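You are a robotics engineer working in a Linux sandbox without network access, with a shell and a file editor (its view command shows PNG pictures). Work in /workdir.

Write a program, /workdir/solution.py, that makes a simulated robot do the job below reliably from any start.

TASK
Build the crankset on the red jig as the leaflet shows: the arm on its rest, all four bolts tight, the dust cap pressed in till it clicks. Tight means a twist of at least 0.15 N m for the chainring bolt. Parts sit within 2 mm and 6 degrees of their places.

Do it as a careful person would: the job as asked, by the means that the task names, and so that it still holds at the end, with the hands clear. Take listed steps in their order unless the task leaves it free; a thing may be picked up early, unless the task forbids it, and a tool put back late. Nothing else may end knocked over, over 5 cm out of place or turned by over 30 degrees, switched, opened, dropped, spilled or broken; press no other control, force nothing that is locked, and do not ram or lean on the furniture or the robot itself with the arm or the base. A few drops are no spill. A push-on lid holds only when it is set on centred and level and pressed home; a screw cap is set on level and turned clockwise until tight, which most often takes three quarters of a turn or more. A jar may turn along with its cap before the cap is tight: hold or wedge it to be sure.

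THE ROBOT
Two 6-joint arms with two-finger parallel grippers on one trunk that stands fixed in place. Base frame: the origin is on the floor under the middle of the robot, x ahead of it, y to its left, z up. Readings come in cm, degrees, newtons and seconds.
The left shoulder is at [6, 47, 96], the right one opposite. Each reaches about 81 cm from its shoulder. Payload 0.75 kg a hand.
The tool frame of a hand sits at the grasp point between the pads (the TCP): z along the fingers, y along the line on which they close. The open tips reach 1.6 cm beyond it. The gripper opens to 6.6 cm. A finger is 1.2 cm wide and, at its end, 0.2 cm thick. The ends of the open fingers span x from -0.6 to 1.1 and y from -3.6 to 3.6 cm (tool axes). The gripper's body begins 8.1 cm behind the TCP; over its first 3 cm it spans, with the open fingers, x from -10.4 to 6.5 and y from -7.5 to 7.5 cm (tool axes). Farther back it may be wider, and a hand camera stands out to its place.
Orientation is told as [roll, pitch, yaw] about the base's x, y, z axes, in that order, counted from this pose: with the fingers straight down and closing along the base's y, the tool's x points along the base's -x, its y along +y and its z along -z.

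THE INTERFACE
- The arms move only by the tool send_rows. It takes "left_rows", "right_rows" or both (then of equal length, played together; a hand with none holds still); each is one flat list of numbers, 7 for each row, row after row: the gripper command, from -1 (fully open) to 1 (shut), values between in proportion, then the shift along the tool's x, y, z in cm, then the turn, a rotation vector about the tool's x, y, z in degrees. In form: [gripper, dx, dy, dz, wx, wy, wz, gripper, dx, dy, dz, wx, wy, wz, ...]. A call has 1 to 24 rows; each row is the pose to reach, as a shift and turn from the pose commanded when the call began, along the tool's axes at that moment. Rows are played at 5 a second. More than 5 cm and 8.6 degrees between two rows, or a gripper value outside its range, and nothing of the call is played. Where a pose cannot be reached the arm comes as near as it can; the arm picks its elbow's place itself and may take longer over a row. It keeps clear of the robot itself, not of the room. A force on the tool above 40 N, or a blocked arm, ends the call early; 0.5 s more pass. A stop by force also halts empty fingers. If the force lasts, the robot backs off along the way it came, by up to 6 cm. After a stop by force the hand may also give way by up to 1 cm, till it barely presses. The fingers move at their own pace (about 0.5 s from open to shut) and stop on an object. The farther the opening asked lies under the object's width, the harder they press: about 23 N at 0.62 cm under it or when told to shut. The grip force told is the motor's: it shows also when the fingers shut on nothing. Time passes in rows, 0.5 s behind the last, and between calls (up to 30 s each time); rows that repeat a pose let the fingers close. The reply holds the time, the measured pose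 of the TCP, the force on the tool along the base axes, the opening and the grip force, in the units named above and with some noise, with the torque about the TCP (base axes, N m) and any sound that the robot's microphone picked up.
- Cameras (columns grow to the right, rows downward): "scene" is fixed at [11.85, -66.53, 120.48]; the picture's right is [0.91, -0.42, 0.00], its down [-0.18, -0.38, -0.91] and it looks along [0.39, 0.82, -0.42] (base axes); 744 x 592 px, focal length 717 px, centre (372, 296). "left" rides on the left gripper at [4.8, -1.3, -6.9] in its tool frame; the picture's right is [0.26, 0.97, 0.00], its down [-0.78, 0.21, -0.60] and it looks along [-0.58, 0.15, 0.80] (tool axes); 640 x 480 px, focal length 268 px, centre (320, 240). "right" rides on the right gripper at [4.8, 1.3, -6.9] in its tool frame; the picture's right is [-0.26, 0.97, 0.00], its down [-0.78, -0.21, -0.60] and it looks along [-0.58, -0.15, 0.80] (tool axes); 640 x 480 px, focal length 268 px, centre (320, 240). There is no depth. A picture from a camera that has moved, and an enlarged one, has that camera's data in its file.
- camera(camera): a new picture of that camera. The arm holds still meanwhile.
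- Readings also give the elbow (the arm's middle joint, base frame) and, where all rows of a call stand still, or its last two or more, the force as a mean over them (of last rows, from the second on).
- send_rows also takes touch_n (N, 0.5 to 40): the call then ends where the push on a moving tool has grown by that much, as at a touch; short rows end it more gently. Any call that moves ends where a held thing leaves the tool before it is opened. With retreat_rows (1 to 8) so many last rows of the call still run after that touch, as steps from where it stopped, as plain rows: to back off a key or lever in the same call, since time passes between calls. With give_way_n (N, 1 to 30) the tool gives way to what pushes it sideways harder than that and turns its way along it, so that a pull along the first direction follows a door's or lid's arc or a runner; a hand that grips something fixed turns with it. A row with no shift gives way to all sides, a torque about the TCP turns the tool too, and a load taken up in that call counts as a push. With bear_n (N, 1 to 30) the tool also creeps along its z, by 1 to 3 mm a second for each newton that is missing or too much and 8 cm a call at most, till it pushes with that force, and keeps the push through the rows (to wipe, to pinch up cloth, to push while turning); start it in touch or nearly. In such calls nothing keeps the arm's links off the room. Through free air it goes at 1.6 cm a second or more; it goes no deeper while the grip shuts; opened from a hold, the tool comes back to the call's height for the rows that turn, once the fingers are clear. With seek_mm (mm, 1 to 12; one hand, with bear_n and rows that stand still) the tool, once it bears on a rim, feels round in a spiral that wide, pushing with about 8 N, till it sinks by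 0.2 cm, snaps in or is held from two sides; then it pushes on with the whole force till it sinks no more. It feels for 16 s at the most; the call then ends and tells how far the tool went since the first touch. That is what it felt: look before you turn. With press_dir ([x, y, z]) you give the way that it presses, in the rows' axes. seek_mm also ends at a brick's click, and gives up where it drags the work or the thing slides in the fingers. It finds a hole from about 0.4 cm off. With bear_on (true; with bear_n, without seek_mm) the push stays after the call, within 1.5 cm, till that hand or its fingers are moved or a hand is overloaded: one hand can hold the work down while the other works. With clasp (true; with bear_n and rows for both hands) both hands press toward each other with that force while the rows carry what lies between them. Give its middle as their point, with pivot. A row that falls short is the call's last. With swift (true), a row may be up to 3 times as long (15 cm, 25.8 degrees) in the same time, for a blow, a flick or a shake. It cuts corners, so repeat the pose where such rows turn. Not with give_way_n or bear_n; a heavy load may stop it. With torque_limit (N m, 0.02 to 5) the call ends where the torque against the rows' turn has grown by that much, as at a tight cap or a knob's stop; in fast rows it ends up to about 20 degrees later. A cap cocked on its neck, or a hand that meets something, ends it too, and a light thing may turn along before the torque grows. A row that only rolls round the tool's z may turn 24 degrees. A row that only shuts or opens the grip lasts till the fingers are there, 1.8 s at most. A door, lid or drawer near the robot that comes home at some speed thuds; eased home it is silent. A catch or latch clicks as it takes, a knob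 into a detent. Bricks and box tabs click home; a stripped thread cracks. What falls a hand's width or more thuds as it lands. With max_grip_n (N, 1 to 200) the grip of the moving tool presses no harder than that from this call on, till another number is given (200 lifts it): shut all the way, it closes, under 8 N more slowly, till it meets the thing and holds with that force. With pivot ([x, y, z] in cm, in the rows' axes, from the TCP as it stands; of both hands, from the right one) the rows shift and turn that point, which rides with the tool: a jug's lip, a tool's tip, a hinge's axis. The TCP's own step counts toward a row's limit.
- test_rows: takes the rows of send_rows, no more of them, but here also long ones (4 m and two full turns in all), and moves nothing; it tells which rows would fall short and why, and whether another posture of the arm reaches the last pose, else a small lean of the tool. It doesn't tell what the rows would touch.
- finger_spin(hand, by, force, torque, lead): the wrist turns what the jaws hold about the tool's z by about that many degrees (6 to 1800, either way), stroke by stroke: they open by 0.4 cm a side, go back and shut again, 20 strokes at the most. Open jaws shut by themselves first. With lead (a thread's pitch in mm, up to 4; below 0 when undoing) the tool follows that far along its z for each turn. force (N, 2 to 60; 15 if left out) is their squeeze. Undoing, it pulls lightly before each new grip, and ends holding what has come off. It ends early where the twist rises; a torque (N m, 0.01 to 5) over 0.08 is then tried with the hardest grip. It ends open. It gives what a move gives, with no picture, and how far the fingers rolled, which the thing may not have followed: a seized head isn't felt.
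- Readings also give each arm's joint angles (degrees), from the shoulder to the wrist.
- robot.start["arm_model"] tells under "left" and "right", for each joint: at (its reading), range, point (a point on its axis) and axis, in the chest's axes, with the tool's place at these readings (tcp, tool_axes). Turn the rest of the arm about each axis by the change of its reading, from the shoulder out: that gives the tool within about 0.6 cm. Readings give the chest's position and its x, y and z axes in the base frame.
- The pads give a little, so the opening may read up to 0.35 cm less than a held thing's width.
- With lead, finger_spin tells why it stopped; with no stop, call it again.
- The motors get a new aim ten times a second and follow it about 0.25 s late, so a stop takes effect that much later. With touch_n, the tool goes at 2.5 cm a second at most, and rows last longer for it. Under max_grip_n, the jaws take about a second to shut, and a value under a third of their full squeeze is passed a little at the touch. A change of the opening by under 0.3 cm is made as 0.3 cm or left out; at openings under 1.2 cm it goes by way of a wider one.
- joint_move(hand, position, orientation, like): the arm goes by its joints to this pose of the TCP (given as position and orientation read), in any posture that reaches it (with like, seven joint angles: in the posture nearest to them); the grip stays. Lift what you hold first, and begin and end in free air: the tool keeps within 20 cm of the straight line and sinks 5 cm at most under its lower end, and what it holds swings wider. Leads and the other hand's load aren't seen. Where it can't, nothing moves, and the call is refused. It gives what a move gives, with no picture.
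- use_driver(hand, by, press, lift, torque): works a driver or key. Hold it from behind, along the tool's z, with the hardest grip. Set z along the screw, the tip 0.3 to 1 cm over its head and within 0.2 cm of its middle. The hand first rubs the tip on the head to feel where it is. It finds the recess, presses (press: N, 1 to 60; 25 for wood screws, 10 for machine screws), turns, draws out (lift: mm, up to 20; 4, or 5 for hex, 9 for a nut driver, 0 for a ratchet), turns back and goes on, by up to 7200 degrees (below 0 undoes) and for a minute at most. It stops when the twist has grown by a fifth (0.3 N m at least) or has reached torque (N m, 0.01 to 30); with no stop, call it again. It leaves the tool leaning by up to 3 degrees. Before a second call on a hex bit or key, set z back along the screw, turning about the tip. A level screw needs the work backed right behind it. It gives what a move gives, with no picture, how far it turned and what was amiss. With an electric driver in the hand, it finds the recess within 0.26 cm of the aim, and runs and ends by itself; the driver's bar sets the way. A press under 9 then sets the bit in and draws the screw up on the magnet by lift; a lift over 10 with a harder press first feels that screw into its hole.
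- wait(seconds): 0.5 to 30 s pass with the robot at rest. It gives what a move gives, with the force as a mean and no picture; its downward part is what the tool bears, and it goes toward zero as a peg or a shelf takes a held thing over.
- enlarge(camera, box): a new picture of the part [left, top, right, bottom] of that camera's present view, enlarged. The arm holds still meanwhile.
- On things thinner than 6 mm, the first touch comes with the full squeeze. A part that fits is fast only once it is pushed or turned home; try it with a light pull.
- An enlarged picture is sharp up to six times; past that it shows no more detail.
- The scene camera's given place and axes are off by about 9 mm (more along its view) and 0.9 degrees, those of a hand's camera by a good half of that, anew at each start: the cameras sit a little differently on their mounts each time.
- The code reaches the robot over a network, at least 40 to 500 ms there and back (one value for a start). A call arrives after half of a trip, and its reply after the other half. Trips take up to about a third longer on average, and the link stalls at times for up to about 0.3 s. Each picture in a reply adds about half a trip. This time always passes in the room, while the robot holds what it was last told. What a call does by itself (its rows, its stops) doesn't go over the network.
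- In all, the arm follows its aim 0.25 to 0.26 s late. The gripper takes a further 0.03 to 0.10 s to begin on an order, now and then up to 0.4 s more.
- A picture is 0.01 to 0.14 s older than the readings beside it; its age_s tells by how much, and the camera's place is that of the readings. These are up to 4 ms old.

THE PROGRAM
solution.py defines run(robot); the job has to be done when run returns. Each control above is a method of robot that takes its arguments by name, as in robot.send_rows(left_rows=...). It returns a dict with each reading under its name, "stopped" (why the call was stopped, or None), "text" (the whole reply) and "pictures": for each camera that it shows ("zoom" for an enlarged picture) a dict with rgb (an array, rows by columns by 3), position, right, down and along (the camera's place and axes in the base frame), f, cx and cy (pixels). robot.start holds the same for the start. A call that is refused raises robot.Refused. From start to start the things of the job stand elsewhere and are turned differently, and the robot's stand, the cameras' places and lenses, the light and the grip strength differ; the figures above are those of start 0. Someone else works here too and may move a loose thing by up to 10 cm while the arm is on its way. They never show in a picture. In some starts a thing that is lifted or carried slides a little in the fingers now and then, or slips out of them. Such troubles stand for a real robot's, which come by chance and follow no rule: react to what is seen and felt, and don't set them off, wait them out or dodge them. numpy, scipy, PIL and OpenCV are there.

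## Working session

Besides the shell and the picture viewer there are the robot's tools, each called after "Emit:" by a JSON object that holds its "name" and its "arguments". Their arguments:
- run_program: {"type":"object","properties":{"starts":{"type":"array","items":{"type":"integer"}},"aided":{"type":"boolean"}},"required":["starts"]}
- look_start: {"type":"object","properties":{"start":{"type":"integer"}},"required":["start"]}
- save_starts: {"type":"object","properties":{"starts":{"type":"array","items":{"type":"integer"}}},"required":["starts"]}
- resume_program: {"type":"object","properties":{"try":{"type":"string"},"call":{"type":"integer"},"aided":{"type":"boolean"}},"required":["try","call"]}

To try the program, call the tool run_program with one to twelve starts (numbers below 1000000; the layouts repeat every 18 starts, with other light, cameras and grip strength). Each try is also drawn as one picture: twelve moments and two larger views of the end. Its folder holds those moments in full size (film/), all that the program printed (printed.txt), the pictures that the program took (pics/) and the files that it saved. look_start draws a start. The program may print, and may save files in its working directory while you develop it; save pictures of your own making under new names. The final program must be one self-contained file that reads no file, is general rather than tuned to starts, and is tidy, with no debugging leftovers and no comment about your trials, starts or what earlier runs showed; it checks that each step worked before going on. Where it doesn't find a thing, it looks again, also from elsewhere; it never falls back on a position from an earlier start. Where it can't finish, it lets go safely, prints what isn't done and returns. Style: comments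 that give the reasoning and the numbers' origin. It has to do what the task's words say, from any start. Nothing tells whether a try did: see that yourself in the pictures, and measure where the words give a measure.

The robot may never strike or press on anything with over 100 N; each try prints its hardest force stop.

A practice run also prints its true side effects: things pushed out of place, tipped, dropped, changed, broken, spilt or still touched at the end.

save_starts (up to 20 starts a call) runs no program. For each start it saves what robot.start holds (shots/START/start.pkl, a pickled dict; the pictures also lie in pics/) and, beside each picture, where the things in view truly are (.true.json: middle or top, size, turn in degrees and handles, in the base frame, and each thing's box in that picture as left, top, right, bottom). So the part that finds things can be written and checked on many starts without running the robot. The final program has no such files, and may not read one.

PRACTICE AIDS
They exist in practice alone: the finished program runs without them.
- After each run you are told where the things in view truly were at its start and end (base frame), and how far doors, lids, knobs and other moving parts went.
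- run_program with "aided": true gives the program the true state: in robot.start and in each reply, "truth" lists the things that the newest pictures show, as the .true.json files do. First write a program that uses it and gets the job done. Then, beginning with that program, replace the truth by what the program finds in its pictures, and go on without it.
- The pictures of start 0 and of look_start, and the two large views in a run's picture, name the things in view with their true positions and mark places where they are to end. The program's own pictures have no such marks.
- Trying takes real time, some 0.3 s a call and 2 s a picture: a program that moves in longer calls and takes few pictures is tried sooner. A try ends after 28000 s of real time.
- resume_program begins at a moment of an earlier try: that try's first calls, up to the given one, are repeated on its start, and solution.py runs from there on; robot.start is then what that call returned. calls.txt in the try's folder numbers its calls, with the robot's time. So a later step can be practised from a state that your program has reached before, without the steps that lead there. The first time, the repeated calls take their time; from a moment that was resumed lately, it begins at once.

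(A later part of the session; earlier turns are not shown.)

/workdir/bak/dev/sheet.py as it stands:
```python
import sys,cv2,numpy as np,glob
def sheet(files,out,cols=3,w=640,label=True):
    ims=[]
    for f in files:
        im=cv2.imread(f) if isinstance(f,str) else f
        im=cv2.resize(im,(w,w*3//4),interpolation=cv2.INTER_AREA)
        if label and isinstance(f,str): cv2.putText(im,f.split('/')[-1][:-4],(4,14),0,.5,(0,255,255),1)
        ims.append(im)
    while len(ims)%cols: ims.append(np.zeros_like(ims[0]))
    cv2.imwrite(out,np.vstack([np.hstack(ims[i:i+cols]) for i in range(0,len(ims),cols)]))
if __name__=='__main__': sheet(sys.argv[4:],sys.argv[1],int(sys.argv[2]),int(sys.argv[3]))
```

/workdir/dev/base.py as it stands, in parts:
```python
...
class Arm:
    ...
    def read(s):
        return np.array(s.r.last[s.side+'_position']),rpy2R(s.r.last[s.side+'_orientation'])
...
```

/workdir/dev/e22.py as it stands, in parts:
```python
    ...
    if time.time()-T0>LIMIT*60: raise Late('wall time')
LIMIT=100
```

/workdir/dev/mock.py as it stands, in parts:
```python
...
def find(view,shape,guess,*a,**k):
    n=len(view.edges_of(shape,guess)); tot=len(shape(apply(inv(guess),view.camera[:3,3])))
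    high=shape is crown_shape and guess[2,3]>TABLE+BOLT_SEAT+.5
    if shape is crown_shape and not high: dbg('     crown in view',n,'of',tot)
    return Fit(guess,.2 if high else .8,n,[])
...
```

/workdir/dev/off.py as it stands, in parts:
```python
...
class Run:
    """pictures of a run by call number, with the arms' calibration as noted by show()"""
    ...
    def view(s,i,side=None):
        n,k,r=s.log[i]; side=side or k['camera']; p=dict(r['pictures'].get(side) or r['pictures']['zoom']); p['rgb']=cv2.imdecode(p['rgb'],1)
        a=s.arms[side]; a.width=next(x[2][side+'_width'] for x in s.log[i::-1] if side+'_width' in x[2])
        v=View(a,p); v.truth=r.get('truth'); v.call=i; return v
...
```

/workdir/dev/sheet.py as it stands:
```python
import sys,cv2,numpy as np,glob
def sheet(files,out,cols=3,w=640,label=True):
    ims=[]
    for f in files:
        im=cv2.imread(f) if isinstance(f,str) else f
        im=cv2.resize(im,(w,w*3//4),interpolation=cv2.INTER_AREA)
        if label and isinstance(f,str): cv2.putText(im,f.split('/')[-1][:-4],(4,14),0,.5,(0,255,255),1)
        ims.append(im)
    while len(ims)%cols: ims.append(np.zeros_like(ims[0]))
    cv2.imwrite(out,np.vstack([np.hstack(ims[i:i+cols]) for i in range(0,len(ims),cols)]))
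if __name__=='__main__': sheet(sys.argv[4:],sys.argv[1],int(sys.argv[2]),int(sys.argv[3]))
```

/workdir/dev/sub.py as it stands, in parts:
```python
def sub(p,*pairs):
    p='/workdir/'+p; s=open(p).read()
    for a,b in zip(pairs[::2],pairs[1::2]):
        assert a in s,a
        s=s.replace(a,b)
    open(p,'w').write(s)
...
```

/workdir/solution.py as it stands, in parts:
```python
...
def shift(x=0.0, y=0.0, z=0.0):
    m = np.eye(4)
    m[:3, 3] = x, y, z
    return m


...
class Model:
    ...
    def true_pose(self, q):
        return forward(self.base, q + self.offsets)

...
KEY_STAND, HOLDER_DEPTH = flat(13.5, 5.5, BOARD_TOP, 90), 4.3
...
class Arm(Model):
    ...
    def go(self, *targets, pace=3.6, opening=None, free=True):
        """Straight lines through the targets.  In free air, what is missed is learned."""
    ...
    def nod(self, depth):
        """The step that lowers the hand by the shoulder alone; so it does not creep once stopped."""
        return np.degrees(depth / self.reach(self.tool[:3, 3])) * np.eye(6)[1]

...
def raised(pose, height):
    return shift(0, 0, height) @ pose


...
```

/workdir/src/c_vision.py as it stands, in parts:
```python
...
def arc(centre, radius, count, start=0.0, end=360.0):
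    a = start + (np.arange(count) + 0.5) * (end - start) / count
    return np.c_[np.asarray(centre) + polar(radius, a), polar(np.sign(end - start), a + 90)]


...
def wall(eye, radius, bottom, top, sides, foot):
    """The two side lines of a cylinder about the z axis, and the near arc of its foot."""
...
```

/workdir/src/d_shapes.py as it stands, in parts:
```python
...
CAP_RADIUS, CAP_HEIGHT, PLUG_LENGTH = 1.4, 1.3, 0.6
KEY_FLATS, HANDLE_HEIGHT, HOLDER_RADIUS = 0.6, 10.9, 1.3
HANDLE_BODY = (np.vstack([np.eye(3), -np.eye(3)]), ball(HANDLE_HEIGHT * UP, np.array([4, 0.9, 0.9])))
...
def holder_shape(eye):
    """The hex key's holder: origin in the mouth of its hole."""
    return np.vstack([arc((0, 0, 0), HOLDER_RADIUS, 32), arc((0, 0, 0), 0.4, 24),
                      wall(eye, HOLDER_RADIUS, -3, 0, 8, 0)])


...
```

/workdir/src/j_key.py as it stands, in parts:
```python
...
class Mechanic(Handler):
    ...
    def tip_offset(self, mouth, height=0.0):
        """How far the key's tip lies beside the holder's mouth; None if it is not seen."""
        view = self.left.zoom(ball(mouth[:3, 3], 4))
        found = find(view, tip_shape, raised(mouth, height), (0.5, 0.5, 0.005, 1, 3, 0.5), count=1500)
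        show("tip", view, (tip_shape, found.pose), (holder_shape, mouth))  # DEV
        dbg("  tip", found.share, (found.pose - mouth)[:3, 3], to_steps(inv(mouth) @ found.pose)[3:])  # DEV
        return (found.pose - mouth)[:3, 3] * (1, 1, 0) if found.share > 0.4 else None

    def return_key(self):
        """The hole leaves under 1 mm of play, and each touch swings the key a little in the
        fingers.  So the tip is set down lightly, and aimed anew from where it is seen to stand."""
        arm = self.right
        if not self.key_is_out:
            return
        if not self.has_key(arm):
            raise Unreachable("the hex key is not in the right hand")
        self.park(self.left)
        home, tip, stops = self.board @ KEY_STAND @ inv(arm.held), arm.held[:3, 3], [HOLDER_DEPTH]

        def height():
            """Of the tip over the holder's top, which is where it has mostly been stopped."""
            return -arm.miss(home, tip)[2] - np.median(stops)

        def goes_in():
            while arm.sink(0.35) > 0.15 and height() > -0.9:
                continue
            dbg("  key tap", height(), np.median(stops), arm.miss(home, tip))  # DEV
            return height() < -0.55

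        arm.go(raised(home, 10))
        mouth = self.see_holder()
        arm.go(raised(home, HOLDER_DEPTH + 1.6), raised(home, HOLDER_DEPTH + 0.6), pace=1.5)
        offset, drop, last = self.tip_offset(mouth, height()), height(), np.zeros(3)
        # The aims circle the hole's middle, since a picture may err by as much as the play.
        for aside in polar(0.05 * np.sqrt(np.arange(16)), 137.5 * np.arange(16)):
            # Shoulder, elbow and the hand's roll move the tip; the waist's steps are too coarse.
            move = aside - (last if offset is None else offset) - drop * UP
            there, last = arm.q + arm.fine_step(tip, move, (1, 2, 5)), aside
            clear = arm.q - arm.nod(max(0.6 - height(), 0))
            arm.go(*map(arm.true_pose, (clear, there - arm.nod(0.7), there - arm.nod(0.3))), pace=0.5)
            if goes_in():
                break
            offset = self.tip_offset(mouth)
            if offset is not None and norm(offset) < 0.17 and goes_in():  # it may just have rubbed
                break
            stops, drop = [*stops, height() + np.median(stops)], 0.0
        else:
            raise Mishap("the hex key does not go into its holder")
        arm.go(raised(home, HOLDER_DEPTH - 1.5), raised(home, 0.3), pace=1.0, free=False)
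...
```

View /tmp/a.png

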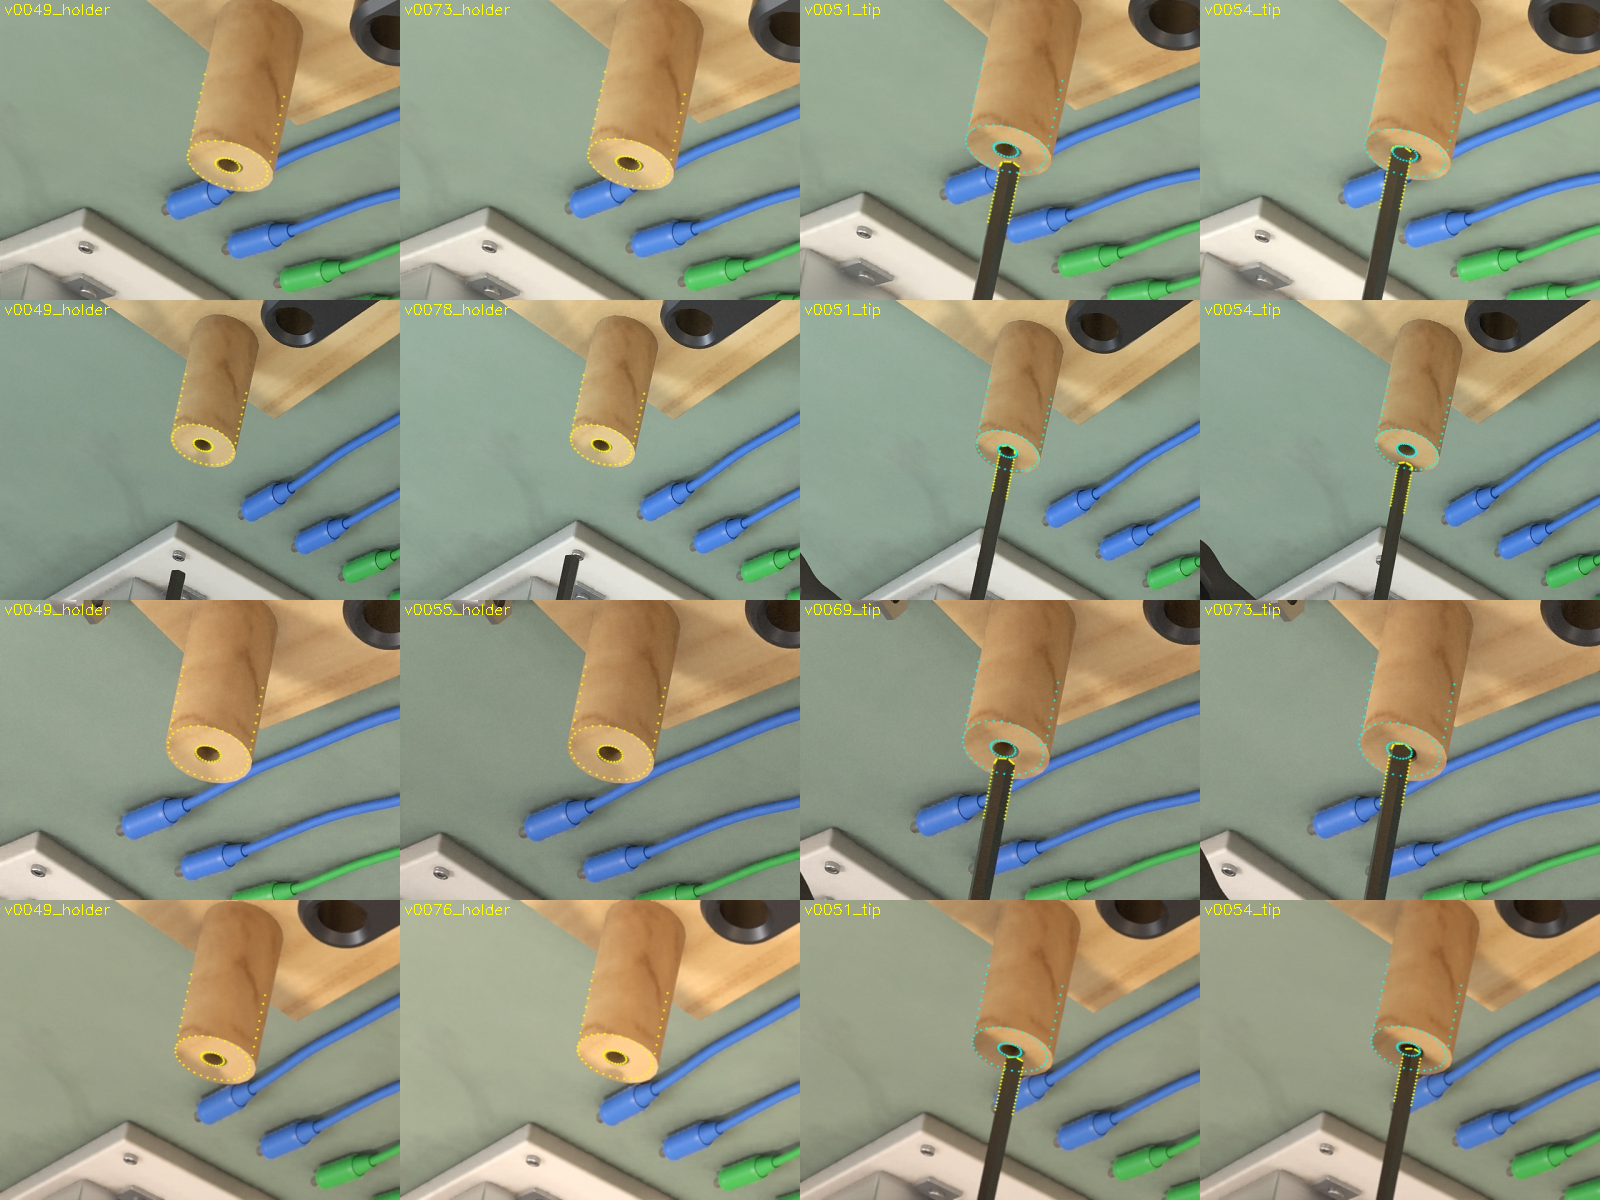

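```bash
cd /workdir && grep "  tip\|key tap\|key down" runs/037_start10/dbg.txt | tail -14 | cut -c1-110; cat > /tmp/t5.py <<'E'
exec(open('/workdir/dev/off.py').read())
V=[]
for st in (15,10,2,9):
    R=Run(f'037_start{st}')
    for n in [n for n in R.shows if n[1]=='holder'][:2]:
        i=n[2]-1 if R.log[n[2]-1][0]=='enlarge' else n[2]; V.append((st,R.view(i),n[7][0]))
def mk(ro,rh): return lambda eye: np.vstack([arc((0,0,0),ro,32)]*(ro>0)+[arc((0,0,0),rh,24)]*(rh>0)+[wall(eye,ro,-3,0,8,0)]*(ro>0))
sp=(.2,.2,.01,.1,.1,.01)
for ro in (1.35,1.38,1.41,1.44): print('ro',ro,np.array([find(v,mk(ro,0),p,sp).share for s,v,p in V]))
for rh in (.36,.38,.4,.42,.44): print('rh',rh,np.array([find(v,mk(0,rh),p,sp).share for s,v,p in V]))
for s,v,p in V: print(s,(find(v,mk(1.4,0),p,sp).pose-p)[:2,3],(find(v,mk(0,.4),p,sp).pose-p)[:2,3])
E
python3 /tmp/t5.py
```

```text
[83 138 6m]   tip 0.814 [ 0.11  0.14 -0.  ] [ 0.02  0.84 -0.33]
[86 141 6m]   key tap 0.131 4.419 [-0.11  0.48 -4.55  0.23]
[87 141 6m]   tip 0.767 [-0.05  0.   -0.  ] [-0.08  0.68 -0.36]
[88 143 6m]   key tap 0.124 4.419 [-0.11  0.48 -4.54  0.12]
[91 146 6m]   key tap 0.005 4.539 [-0.17  0.54 -4.54  0.09]
[92 146 6m]   tip 0.744 [-0.05  0.   -0.  ] [-0.12  1.33 -0.37]
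[93 147 6m]   key tap 0.003 4.539 [-0.32  0.57 -4.54  0.09]
[96 151 6m]   key tap 0.02 4.54 [-0.46  0.42 -4.56  0.13]
[97 151 6m]   tip 0.767 [ 0.13  0.14 -0.  ] [-0.04  1.27 -0.4 ]
[100 154 6m]   key tap 0.053 4.542 [-0.16  0.62 -4.59 -0.03]
[101 154 6m]   tip 0.884 [-0.01 -0.52  0.  ] [-0.12  2.18 -0.36]
[106 160 7m]   key tap -0.991 4.542 [-0.16  0.1  -3.55  0.48]
[107 161 7m]   key down [-0.07  0.06 -0.38  0.09]
[110 164 7m]   tip 0.837 [ 0.01  0.08 -0.  ] [ 0.15 -1.   -0.28]
ro 1.35 [0.44 0.46 0.56 0.56 0.4  0.4  0.38 0.44]
ro 1.38 [0.73 0.65 1.   1.   0.69 0.69 0.48 0.46]
ro 1.41 [0.9  0.79 0.5  0.5  0.83 0.81 0.96 0.96]
ro 1.44 [0.46 0.44 0.42 0.38 0.48 0.46 0.42 0.4 ]
rh 0.36 [0.75 0.67 0.67 0.71 0.58 0.62 0.67 0.75]
rh 0.38 [0.92 0.79 0.88 0.83 0.83 0.83 0.75 0.96]
rh 0.4 [0.67 0.67 0.88 0.88 0.79 0.83 0.67 0.67]
rh 0.42 [0.29 0.62 0.42 0.71 0.58 0.42 0.42 0.54]
rh 0.44 [0.67 0.79 0.62 0.75 0.79 0.83 0.71 0.58]
15 [0.12 0.01] [0.05 0.09]
15 [0.11 0.  ] [0.05 0.08]
10 [ 0.06 -0.08] [0.01 0.  ]
10 [ 0.1  -0.03] [0.05 0.05]
2 [ 0.08 -0.06] [0.03 0.  ]
2 [ 0.08 -0.06] [0.03 0.01]
9 [0.12 0.  ] [0.08 0.07]
9 [ 0.12 -0.01] [0.08 0.06]
```

```bash
cd /workdir && python3 - <<'E'
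exec(open('dev/sub.py').read())
sub('src/d_shapes.py','0.6, 10.9, 1.3','0.6, 10.9, 1.4','arc((0, 0, 0), 0.4, 24),','arc((0, 0, 0), 0.385, 24),')
sub('src/j_key.py','''            clear = arm.q - arm.nod(max(0.6 - height(), 0))
            arm.go(*map(arm.true_pose, (clear, there - arm.nod(0.7), there - arm.nod(0.3))), pace=0.5)
''','''            if not drop:  # by itself, or the lagging arm would drag the tip over the top
                arm.go(arm.true_pose(arm.q - arm.nod(0.7)))
            arm.go(*(arm.true_pose(there - arm.nod(lift)) for lift in (0.8, 0.4)), pace=0.4)
''','raised(home, HOLDER_DEPTH + 1.6), raised(home, HOLDER_DEPTH + 0.6), pace=1.5)','raised(home, HOLDER_DEPTH + 1.8), raised(home, HOLDER_DEPTH + 0.9), pace=1.5)',
'''        offset, drop, last = self.tip_offset(mouth, height()), height(), np.zeros(3)
''','''        offset, drop, last = self.tip_offset(mouth, height()), height(), np.zeros(3)
''','[HOLDER_DEPTH]\n','[HOLDER_DEPTH + 0.1]\n')
sub('dev/e22.py','LIMIT=100','LIMIT=95')
E
J=0,0 python3 dev/mock.py 034_start9 23 2>&1 | tail -3 | cut -c1-200
python3 - <<'E'
exec(open('/workdir/dev/off.py').read())
for st in (15,10,2,9):
    R=Run(f'037_start{st}'); n=[n for n in R.shows if n[1]=='holder'][0]; i=n[2]-1 if R.log[n[2]-1][0]=='enlarge' else n[2]; v=R.view(i); p=n[7][0]
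    print(st,[(round(f.share,2),(f.pose-p)[:2,3]) for f in (find(v,holder_shape,shift(*d,0)@p,(1.2,1.2,.01,.1,.1,.01),count=2500) for d in ((0,0),(1.2,-1),(-1.5,1.5)))])
E
dev/mk.sh dev/main.py dev/e22.py; mkdir -p bak/src_038; cp src/*.py bak/src_038/; tail -12 solution.py
```

```text
[92 134] == pressing the dust cap in
[102 146] == pushing the jig back
end 103 149.9
15 [(np.float64(0.72), array([0.11, 0.01])), (np.float64(0.71), array([0.11, 0.01])), (np.float64(0.71), array([0.11, 0.01]))]
10 [(np.float64(0.61), array([ 0.04, -0.03])), (np.float64(0.62), array([ 0.04, -0.03])), (np.float64(0.61), array([ 0.04, -0.03]))]
2 [(np.float64(0.69), array([ 0.08, -0.05])), (np.float64(0.69), array([ 0.08, -0.05])), (np.float64(0.69), array([ 0.07, -0.05]))]
9 [(np.float64(0.64), array([0.11, 0.01])), (np.float64(0.65), array([0.11, 0.01])), (np.float64(0.65), array([0.11, 0.02]))]
    finally: robot.save()
def ORDER(job,steps,first): return range(first,len(steps))
RESUME=None
def _steps(job):
    return [(s[0],s[1] and not s[0].startswith('running'),*s[2:]) for s in _S(job)]
_S=Job.steps; Job.steps=_steps; TRIES=5
class Late(Exception): pass
_dbg=dbg
def dbg(*a):
    _dbg(*a)
    if time.time()-T0>LIMIT*60: raise Late('wall time')
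LIMIT=95
```

Emit:
{"name": "run_program", "arguments": {"starts": [62,64,60,69]}}

```text
start 62: the program ran to its end; ended at 1833 s after 1098 calls; force stops 4, the hardest at 44 N; side effects: crk jig was pushed out of place; picture: runs/038_start62/film.png
truly, at the start (base frame, cm): small chainring middle [64.2, 31.2, 77.0], turned -87.0 degrees; large chainring middle [63.2, 49.6, 77.0], turned -87.0 degrees; crank middle [62.1, -22.8, 77.8], turned -90.0 degrees; sleeve nut middle [53.4, -6.7, 74.8], turned 41.0 degrees; chainring spacer middle [53.9, -24.5, 76.9], turned -90.0 degrees; sleeve nut middle [44.7, -25.7, 74.8], turned 95.0 degrees; chainring spacer middle [53.9, -28.5, 76.9], turned -90.0 degrees; sleeve nut middle [59.6, -43.6, 74.8], turned -26.0 degrees; chainring spacer middle [53.9, -32.5, 76.9], turned -90.0 degrees; sleeve nut middle [69.6, -23.7, 74.8], turned 44.0 degrees; chainring spacer middle [53.9, -36.5, 76.9], turned -90.0 degrees; dust cap middle [48.1, 0.1, 74.6], turned 60.0 degrees; chainring bolt middle [49.7, -12.5, 76.9], turned -90.0 degrees; chainring bolt middle [49.7, -16.5, 76.9], turned -90.0 degrees; chainring bolt middle [53.9, -12.5, 76.9], turned -90.0 degrees; chainring bolt middle [53.9, -16.5, 76.9], turned -90.0 degrees
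truly, at the end (base frame, cm): small chainring middle [59.2, 11.7, 77.6], turned 177.0 degrees; large chainring middle [59.1, 11.5, 78.2], turned -90.0 degrees; crank middle [58.7, 4.6, 78.1], turned -90.0 degrees; dust cap middle [58.5, 10.9, 81.0], turned 109.0 degrees; chainring bolt middle [62.6, 7.7, 78.5], turned -86.0 degrees; chainring bolt middle [55.3, 8.0, 77.1], turned -113.0 degrees; chainring bolt middle [62.6, 14.8, 80.3], turned -19.0 degrees; chainring bolt middle [55.3, 15.2, 78.9], turned -145.0 degrees; crank jig middle [57.9, 8.2, 77.2], turned -103.0 degrees; chainring board middle [63.7, 41.1, 75.4], turned -87.0 degrees; t-handle hex key middle [62.8, -40.0, 81.6], turned -90.0 degrees; crankset leaflet middle [91.7, 10.8, 87.3], turned -88.0 degrees; crank board middle [57.4, -26.5, 77.1], turned -90.0 degrees
Trying again: the sleeve nut is not where it was.
Trying again: the spacer is not in the fingers.
Trying again: the left arm stopped: stopped in row 4 (left hand): the held thing left the tool; the commanded pose is now the measured one.
Bolt 1 is tight: the wrist reads 0.32 N m.
Bolt 2 is tight: the wrist reads 0.34 N m.
Bolt 3 is tight: the wrist reads 0.34 N m.
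Bolt 4 is tight: the wrist reads 0.32 N m.
Trying again: the hex key does not go into its holder.
Trying again: the left arm stopped: stopped in row 1 (left hand): the force on the tool passed its limit at 40 N (the readings are from after the stop); the commanded pose is now the measured one.
Trying again: the left arm stopped: stopped in row 1 (left hand): the force on the tool passed its limit at 44 N (the readings are from after the stop); the commanded pose is now the measured one.
Trying again: the left arm stopped: stopped in row 1 (left hand): the force on the tool passed its limit at 40 N (the readings are from after the stop); the commanded pose is now the measured one.
Trying again: the left arm stopped: stopped in row 1 (left hand): the force on the tool passed its limit at 40 N (the readings are from after the stop); the commanded pose is now the measured one.
SKIP pushing the jig back the left arm stopped: stopped in row 1 (left hand): the arm was blocked; the commanded pose is now the measured one
DONE
job.withdraw(); dbg('END')
    ~~~~~~~~~~~~^^
  File "solution.py", line 2794, in withdraw
    self.persist(action)
    ~~~~~~~~~~~~^^^^^^^^
  File "solution.py", line 2781, in persist
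    return step(*arguments)
  File "solution.py", line 2529, in push_jig_back
    self.swing_jig(*((-5.3, 10.7, -14 - turned) if turned > -7 else (13.0, -1.6, -turned)))
    ~~~~~~~~~~~~~~^^^^^^^^^^^^^^^^^^^^^^^^^^^^^^^^^^^^^^^^^^^^^^^^^^^^^^^^^^^^^^^^^^^^^^^^^
  File "solution.py", line 2557, in swing_jig
    self.find_jig()
    ~~~~~~~~~~~~~^^
  File "solution.py", line 2367, in find_jig
    dbg("  jig", found.share, to_steps(inv(self.jig) @ found.pose))  # DEV
    ~~~^^^^^^^^^^^^^^^^^^^^^^^^^^^^^^^^^^^^^^^^^^^^^^^^^^^^^^^^^^^^
  File "solution.py", line 2871, in dbg
    if time.time()-T0>LIMIT*60: raise Late('wall time')
                                ^^^^^^^^^^^^^^^^^^^^^^^
<run_path>.Late: wall time

start 64: the program ran to its end; ended at 1516 s after 807 calls; force stops 0; side effects: none; picture: runs/038_start64/film.png
truly, at the start (base frame, cm): small chainring middle [46.5, 26.9, 77.0], turned -88.0 degrees; large chainring middle [45.8, 45.3, 77.0], turned -88.0 degrees; crank middle [49.8, -30.0, 77.8], turned -89.0 degrees; sleeve nut middle [38.1, -13.2, 74.8], turned -62.0 degrees; chainring spacer middle [41.6, -31.9, 76.9], turned -89.0 degrees; sleeve nut middle [33.8, -22.6, 74.8], turned 139.0 degrees; chainring spacer middle [41.7, -35.9, 76.9], turned -89.0 degrees; sleeve nut middle [35.6, -38.2, 76.5], turned -78.0 degrees; chainring spacer middle [41.8, -39.9, 76.9], turned -89.0 degrees; sleeve nut middle [33.5, -9.9, 74.8], turned -22.0 degrees; chainring spacer middle [41.9, -43.9, 76.9], turned -89.0 degrees; dust cap middle [38.0, -7.1, 74.6], turned 103.0 degrees; chainring bolt middle [37.2, -20.0, 76.9], turned -89.0 degrees; chainring bolt middle [37.3, -24.0, 76.9], turned -89.0 degrees; chainring bolt middle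 [41.4, -19.9, 76.9], turned -89.0 degrees; chainring bolt middle [41.5, -23.9, 76.9], turned -89.0 degrees
truly, at the end (base frame, cm): small chainring middle [50.4, 8.9, 78.4], turned -94.0 degrees; large chainring middle [50.4, 8.8, 79.1], turned -94.0 degrees; crank middle [49.9, 2.1, 80.6], turned -94.0 degrees; dust cap middle [50.4, 8.8, 82.0], turned 122.0 degrees; chainring bolt middle [53.8, 5.0, 79.6], turned -90.0 degrees; chainring bolt middle [46.4, 5.5, 79.6], turned -83.0 degrees; chainring bolt middle [54.3, 12.3, 79.6], turned -116.0 degrees; chainring bolt middle [46.9, 12.8, 79.6], turned -121.0 degrees; t-handle hex key middle [51.1, -47.2, 81.6], turned -87.0 degrees; chainring board middle [46.1, 36.8, 75.4], turned -88.0 degrees; crank board middle [45.2, -33.8, 77.1], turned -89.0 degrees; blue plug middle [60.5, -57.1, 74.6], turned 0.0 degrees; blue lead middle [62.6, -47.6, 74.3]; blue plug middle [64.5, -57.1, 74.6], turned 0.0 degrees
Bolt 1 is tight: the wrist reads 0.27 N m.
Bolt 2 is tight: the wrist reads 0.33 N m.
Bolt 3 is tight: the wrist reads 0.37 N m.
Bolt 4 is tight: the wrist reads 0.36 N m.
DONE

start 60: the program ran to its end; ended at 1713 s after 769 calls; force stops 0; side effects: none; picture: runs/038_start60/film.png
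truly, at the start (base frame, cm): small chainring middle [45.7, 25.2, 77.0], turned -101.0 degrees; large chainring middle [49.2, 43.3, 77.0], turned -101.0 degrees; crank middle [47.1, -27.8, 77.8], turned -90.0 degrees; sleeve nut middle [30.3, -29.5, 74.8], turned -56.0 degrees; chainring spacer middle [38.9, -29.5, 76.9], turned -90.0 degrees; sleeve nut middle [29.1, -12.0, 74.8], turned 3.0 degrees; chainring spacer middle [38.9, -33.5, 76.9], turned -90.0 degrees; sleeve nut middle [30.4, -45.4, 74.6], turned 4.0 degrees; chainring spacer middle [38.9, -37.5, 76.9], turned -90.0 degrees; sleeve nut middle [35.2, -50.5, 74.8], turned -139.0 degrees; chainring spacer middle [38.9, -41.5, 76.9], turned -90.0 degrees; dust cap middle [33.9, -33.6, 76.3], turned -98.0 degrees; chainring bolt middle [34.7, -17.5, 76.9], turned -90.0 degrees; chainring bolt middle [34.7, -21.5, 76.9], turned -90.0 degrees; chainring bolt middle [38.9, -17.5, 76.9], turned -90.0 degrees; chainring bolt middle [38.9, -21.5, 76.9], turned -90.0 degrees
truly, at the end (base frame, cm): small chainring middle [44.8, 8.8, 78.4], turned -90.0 degrees; large chainring middle [44.8, 8.7, 79.1], turned -90.0 degrees; crank middle [44.7, 2.0, 80.6], turned -90.0 degrees; dust cap middle [44.8, 8.7, 82.0], turned -46.0 degrees; chainring bolt middle [41.1, 5.1, 79.6], turned -72.0 degrees; chainring bolt middle [41.1, 12.5, 79.6], turned -110.0 degrees; t-handle hex key middle [47.8, -45.0, 81.6], turned -90.0 degrees; crank board middle [42.5, -31.5, 77.1], turned -90.0 degrees; chainring board middle [47.6, 34.9, 75.4], turned -101.0 degrees; blue plug middle [55.5, -57.1, 74.6], turned 0.0 degrees; blue lead middle [57.6, -47.6, 74.3]; blue plug middle [59.5, -57.1, 74.6], turned 0.0 degrees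; green plug middle [63.3, -57.1, 74.6], turned 0.0 degrees; green lead middle [65.3, -47.5, 74.3]; yellow t-shirt middle [68.1, 54.1, 77.5], its own corners (two of the hem, then the upper outer ends) [[62.1, 51.7, 74.1], [67.2, 56.4, 74.1], [78.9, 53.1, 74.1], [70.6, 50.2, 74.1]], the middle of its top edge [69.7, 51.9, 81.6], 17% lying open
Trying again: the right arm stopped: stopped in row 3 (right hand): the held thing left the tool; the commanded pose is now the measured one.
Bolt 1 is tight: the wrist reads 0.33 N m.
Bolt 2 is tight: the wrist reads 0.31 N m.
Bolt 3 is tight: the wrist reads 0.31 N m.
Bolt 4 is tight: the wrist reads 0.31 N m.
DONE

start 69: the program ran to its end; ended at 1547 s after 721 calls; force stops 0; side effects: none; picture: runs/038_start69/film.png
truly, at the start (base frame, cm): small chainring middle [53.3, 43.0, 77.0], turned -83.0 degrees; large chainring middle [50.9, 61.2, 77.0], turned -83.0 degrees; crank middle [57.1, -12.8, 77.8], turned -90.0 degrees; sleeve nut middle [45.8, 14.5, 74.8], turned -20.0 degrees; chainring spacer middle [48.9, -14.5, 76.9], turned -90.0 degrees; sleeve nut middle [52.5, -34.3, 74.8], turned -179.0 degrees; chainring spacer middle [48.9, -18.5, 76.9], turned -90.0 degrees; sleeve nut middle [42.3, -36.1, 74.8], turned -161.0 degrees; chainring spacer middle [48.9, -22.5, 76.9], turned -90.0 degrees; sleeve nut middle [44.6, -16.4, 76.5], turned 124.0 degrees; chainring spacer middle [48.9, -26.5, 76.9], turned -90.0 degrees; dust cap middle [39.7, -15.3, 74.6], turned 128.0 degrees; chainring bolt middle [44.7, -2.5, 76.9], turned -90.0 degrees; chainring bolt middle [44.7, -6.5, 76.9], turned -90.0 degrees; chainring bolt middle [48.9, -2.5, 76.9], turned -90.0 degrees; chainring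 bolt middle [48.9, -6.5, 76.9], turned -90.0 degrees
truly, at the end (base frame, cm): small chainring middle [54.2, 23.4, 78.4], turned -89.0 degrees; large chainring middle [54.1, 23.4, 79.1], turned -89.0 degrees; crank middle [54.2, 16.6, 80.6], turned -89.0 degrees; dust cap middle [54.1, 23.3, 82.0], turned 180.0 degrees; chainring bolt middle [57.9, 19.8, 79.6], turned -75.0 degrees; chainring bolt middle [50.5, 19.6, 79.6], turned -91.0 degrees; chainring bolt middle [57.7, 27.1, 79.6], turned -130.0 degrees; chainring bolt middle [50.4, 27.0, 79.6], turned -135.0 degrees; chainring board middle [52.0, 52.8, 75.4], turned -83.0 degrees; t-handle hex key middle [57.9, -30.0, 81.6], turned -92.0 degrees; blue plug middle [65.5, -42.1, 74.6], turned 0.0 degrees
Trying again: the spacer is not where it was.
Bolt 1 is tight: the wrist reads 0.33 N m.
Bolt 2 is tight: the wrist reads 0.35 N m.
Bolt 3 is tight: the wrist reads 0.30 N m.
Bolt 4 is tight: the wrist reads 0.41 N m.
DONE
```

```bash
cd /workdir; for s in 64 60 69; do tail -1 runs/038_start$s/dbg.txt; grep "key tap\|  tip 0.* \[.*\] \[\|holder\|key down" runs/038_start$s/dbg.txt | cut -c1-100 | tail -9; done; echo; grep -n "== 30" -A200 runs/038_start62/dbg.txt | grep -v "drag \|  tap\|load\|seat" | cut -d- -f2- | cut -c1-150 | head -100
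```

```text
[807 1516 92m] END
[771 1466 91m]   holder 0.653 [-0.43  0.4  -0.   -0.01  0.   -0.  ] 50.438
[778 1472 91m]   key tap -0.95 4.4 [ 0.25  0.09 -3.45  0.04]
[779 1474 91m]   key down [ 0.05  0.09 -0.26  0.08]
[782 1476 91m]   tip 0.86 [-0.06  0.09 -0.  ] [ 0.26 -0.43 -0.36]
[769 1713 71m] END
[718 1615 68m]   holder 0.722 [ 0.35 -0.16 -0.    0.    0.02  0.  ] 47.185
[723 1622 68m]   key tap 0.062 4.4 [-0.13  0.1  -4.46 -0.09]
[724 1622 68m]   tip 0.837 [ 0.11  0.15 -0.  ] [-0.14  1.54 -0.16]
[729 1629 68m]   key tap -0.971 4.431 [ 0.52  0.04 -3.46 -0.27]
[730 1631 68m]   key down [ 0.08 -0.02 -0.26  0.08]
[733 1634 68m]   tip 0.814 [-0.13  0.08 -0.  ] [ 0.19 -2.55 -0.25]
[721 1547 70m] END
[665 1442 67m]   holder 0.653 [ 0.69  0.16 -0.    0.03  0.    0.  ] 35.901
[667 1444 67m]   tip 0.93 [ 1.38 -0.82  0.61] [-0.11 -2.11 -0.06]
[671 1451 68m]   key tap -0.24 4.4 [ 1.54 -0.37 -4.16  1.91]
[672 1451 68m]   tip 0.651 [-0.62  0.35 -0.  ] [ 0.44 -6.33  0.45]
[676 1457 68m]   key tap -0.256 4.28 [ 0.8  -0.   -4.02  1.4 ]
[677 1457 68m]   tip 0.628 [-0.07  0.13 -0.  ] [ 0.57 -2.76  0.28]
[679 1460 68m]   key tap -0.919 4.28 [ 0.97  0.05 -3.36  1.59]
[680 1462 68m]   key down [ 0.02  0.09 -0.51  0.26]
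[683 1465 68m]   tip 0.814 [-0.13  0.09 -0.  ] [ 0.26 -0.13  0.33]

568:[803 1484 79m] == 30 putting the hex key away
[807 1497 79m]   holder 0.597 [ 1.07 -0.44  0.    0.01  0.   -0.  ] 49.489
[809 1499 79m]   tip 0.953 [0.66 0.11 0.61] [ 0.11 -2.35  0.39]
[812 1502 79m]   key tap -0.132 4.4 [ 0.91  0.07 -4.27  0.18]
[813 1502 79m]   tip 0.93 [-0.35  0.23 -0.  ] [ 0.11 -1.3   0.37]
[817 1507 80m]   key tap -0.075 4.334 [ 0.42  0.34 -4.26  0.18]
[818 1507 80m]   tip 0.674 [-0.18  0.42 -0.  ] [ 0.14 -0.93  0.39]
[822 1511 80m]   key tap -0.008 4.268 [ 0.11  0.83 -4.26 -0.11]
[823 1511 80m]   tip 0.907 [ 0.47 -0.53 -0.  ] [-0.07  0.91  0.42]
[826 1514 80m]   key tap -0.003 4.264 [ 0.59  0.33 -4.26  0.84]
[827 1514 80m]   tip 0.698 [-0.29  0.31 -0.  ] [ 0.2  -0.85  0.44]
[830 1518 80m]   key tap 0.013 4.261 [ 0.32  0.82 -4.27  0.9 ]
[831 1518 80m]   tip 0.907 [ 0.23 -0.55 -0.  ] [-0.03 -0.19  0.44]
[834 1522 80m]   key tap 0.02 4.264 [ 0.6   0.37 -4.28  1.38]
[835 1522 80m]   tip 0.93 [-0.05 -0.09 -0.  ] [ 0.07 -1.55  0.43]
[836 1523 80m]   key tap 0.014 4.264 [ 0.56  0.37 -4.28  1.39]
[840 1526 80m]   key tap -0.079 4.268 [ 0.58  0.14 -4.19  1.69]
[841 1526 80m]   tip 0.767 [-0.19  0.36 -0.  ] [ 0.36 -1.95  0.42]
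[844 1530 80m]   key tap 0.022 4.264 [ 0.43  0.51 -4.29  1.52]
[845 1530 80m]   tip 0.628 [-0.27  0.3  -0.  ] [ 0.16 -0.04  0.38]
[849 1534 81m]   key tap 0.025 4.268 [ 0.02  0.75 -4.29  1.38]
[850 1534 81m]   tip 0.884 [ 0.57 -0.45 -0.  ] [ 0.01 -0.26  0.34]
[853 1537 81m]   key tap 0.015 4.271 [ 0.86  0.35 -4.29  2.22]
[854 1537 81m]   tip 0.907 [-0.29 -0.09 -0.  ] [ 0.11 -2.04  0.32]
[858 1541 81m]   key tap -0.018 4.273 [ 0.37  0.47 -4.26  2.27]
[859 1541 81m]   tip 0.674 [-0.21  0.36 -0.  ] [ 0.29 -1.71  0.47]
[863 1545 81m]   key tap 0.012 4.271 [-0.03  0.68 -4.28  2.27]
[864 1545 81m]   tip 0.86 [ 0.59 -0.41 -0.  ] [ 0.04 -1.38  0.35]
[867 1549 81m]   key tap -0.001 4.273 [ 0.74  0.29 -4.27  2.85]
[868 1549 81m]   tip 0.93 [-0.25 -0.01 -0.  ] [ 0.19 -2.65  0.26]
[872 1553 81m]   key tap -0.005 4.273 [ 0.25  0.27 -4.27  2.91]
[873 1553 81m]   tip 0.791 [ 0.29  0.01 -0.  ] [ 0.12 -2.85  0.31]
[876 1556 81m]   key tap 0.001 4.273 [ 0.66  0.32 -4.27  3.6 ]
[877 1556 81m]   tip 0.907 [-0.15 -0.07 -0.  ] [ 0.22 -3.07  0.27]
[878 1557 81m]   key tap -0.006 4.273 [ 0.59  0.33 -4.27  3.5 ]
[882 1561 81m]   key tap 0.003 4.271 [ 0.22  0.53 -4.27  3.64]
[883 1561 81m]   tip 0.884 [ 0.28 -0.27 -0.  ] [ 0.23 -3.03  0.3 ]
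[883 1561 81m] MISHAP the hex key does not go into its holder 
[889 1574 82m]   holder 0.569 [ 0.94 -0.22  0.   -0.    0.    0.  ] 49.386
[891 1576 82m]   tip 0.93 [ 0.62 -0.03  0.43] [ 0.1  -1.73  0.39]
[894 1579 82m]   key tap -0.124 4.4 [ 0.96 -0.14 -4.28 -0.04]
[895 1579 82m]   tip 0.86 [-0.42  0.23 -0.  ] [ 0.13 -1.17  0.36]
[900 1584 82m]   key tap -0.565 4.338 [ 0.55  0.02 -3.77 -0.46]
[901 1586 82m]   key down [-0.01  0.1  -0.24  0.19]
[904 1588 82m]   tip 0.674 [-0.12  0.16 -0.  ] [ 0.19 -0.31  0.41]
[904 1588 82m] == 31 dust cap
[906 1594 83m]   way 0.379 left False
[906 1594 83m]   plan left 0.379 lean 10
[908 1598 83m]   sight dust cap 0.953 [ 0.05 -0.01 -0.09  0.04  0.02  0.  ]
[908 1598 83m]   plan left 0.379 lean 10
[911 1602 83m]   gripped [-0.09 -0.05 -0.06 -0.27] width 2.65 27.2
[914 1606 83m]   mark 0.429 [ 0.13 -0.01 -0.03  0.    0.   -0.  ] tilt 3.566
[919 1612 83m]   sight dust cap 0.943 [-0.09  0.01 -0.04 -0.06 -0.07 -0.  ]
[919 1612 83m] == 32 pressing the dust cap in
[919 1612 83m]   plan left 0.505 lean 15
[921 1613 83m]   sight dust cap 0.925 [-0.07  0.03 -0.07 -0.06 -0.08  0.  ]
[924 1619 84m]   pressed 10 [ 0.25 -0.13  0.19  0.21] True
[926 1623 84m]   pressed 16 [ 0.29 -0.16  0.21  0.04] True
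[929 1625 84m]   sight dust cap 0.934 [-0.09  0.14 -0.17 -0.05 -0.06 -0.  ]
[929 1625 84m] == 33 pushing the jig back
[931 1627 84m]   jig 0.484 [ 0.04  0.03  5.23  0.03  0.07 -0.43]
[931 1627 84m]   push [95 45] 3.487 [ -47.83   38.06  110.05   83.31   37.46 -133.51]
[944 1643 85m] MISHAP the left arm stopped: stopped in row 1 (left hand): the force on the tool passed its limit at 40 N (the readings are from after 
[951 1652 86m]   jig 0.26 [ 2.87  1.11  5.   -0.27  3.13  6.76]
[953 1656 86m]   jig 0.267 [2.65 1.04 5.41 0.05 1.32 8.12]
[953 1656 86m]   push [20 40] 2.606 [-18.32  38.5  104.87 -75.12  34.84 115.64]
[962 1670 87m] MISHAP the left arm stopped: stopped in row 1 (left hand): the force on the tool passed its limit at 44 N (the readings are from after 
[969 1680 87m]   jig 0.226 [   2.45    1.23    5.42   -2.45   -0.25 -169.53]
[971 1684 87m]   jig 0.244 [ 2.82  1.35  5.42 -0.1   2.27  5.93]
[971 1684 87m]   push [50 25] 4.841 [-29.27  34.37 105.28 -21.32  18.01  27.94]
[984 1701 88m] MISHAP the left arm stopped: stopped in row 1 (left hand): the force on the tool passed its limit at 40 N (the readings are from after 
[991 1708 88m]   jig 0.298 [2.52 0.79 5.42 0.17 1.33 5.94]
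[993 1712 89m]   jig 0.266 [2.51 0.78 5.42 0.23 0.6  5.99]
[993 1712 89m]   push [ 5 50] 6.776 [-13.61  43.76 100.69 -77.81  50.36 130.83]
[1005 1730 89m] MISHAP the left arm stopped: stopped in row 1 (left hand): the force on the tool passed its limit at 40 N (the readings are from after
[1012 1740 90m]   jig 0.286 [   2.65    0.86    5.45    0.97   -0.15 -174.37]
[1014 1743 90m]   jig 0.272 [2.68 0.84 5.39 0.11 1.09 6.26]
[1014 1743 90m]   push [50 25] 8.665 [-28.7   34.69 104.61 -22.99  18.71  31.02]
[1036 1768 92m]   jig 0.258 [  2.54   1.08   5.3    0.07   0.02 -72.64]
[1036 1768 92m]   swung -10.799 [ -2.88  -6.69   0.     0.     0.   -14.68]
[1036 1768 92m]   push [60 25] 0.14 [-46.18  48.11  76.52  -0.61  31.65  -5.39]
[1066 1798 93m] MISHAP the left arm stopped: stopped in row 1 (left hand): the arm was blocked; the commanded pose is now the measured one 
[1066 1798 93m] SKIP the left arm stopped: stopped in row 1 (left hand): the arm was blocked; the commanded pose is now the measured one
[1073 1805 94m]   jig 0.291 [ 3.02  0.23  5.22 -0.16  1.51  3.26]
[1073 1805 94m]   push [45 30] 7.583 [-26.51  36.77 102.5  -41.78  16.99  54.12]
[1098 1833 95m]   jig 0.259 [2.63 0.27 5.24 0.1  0.57 9.67]
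```

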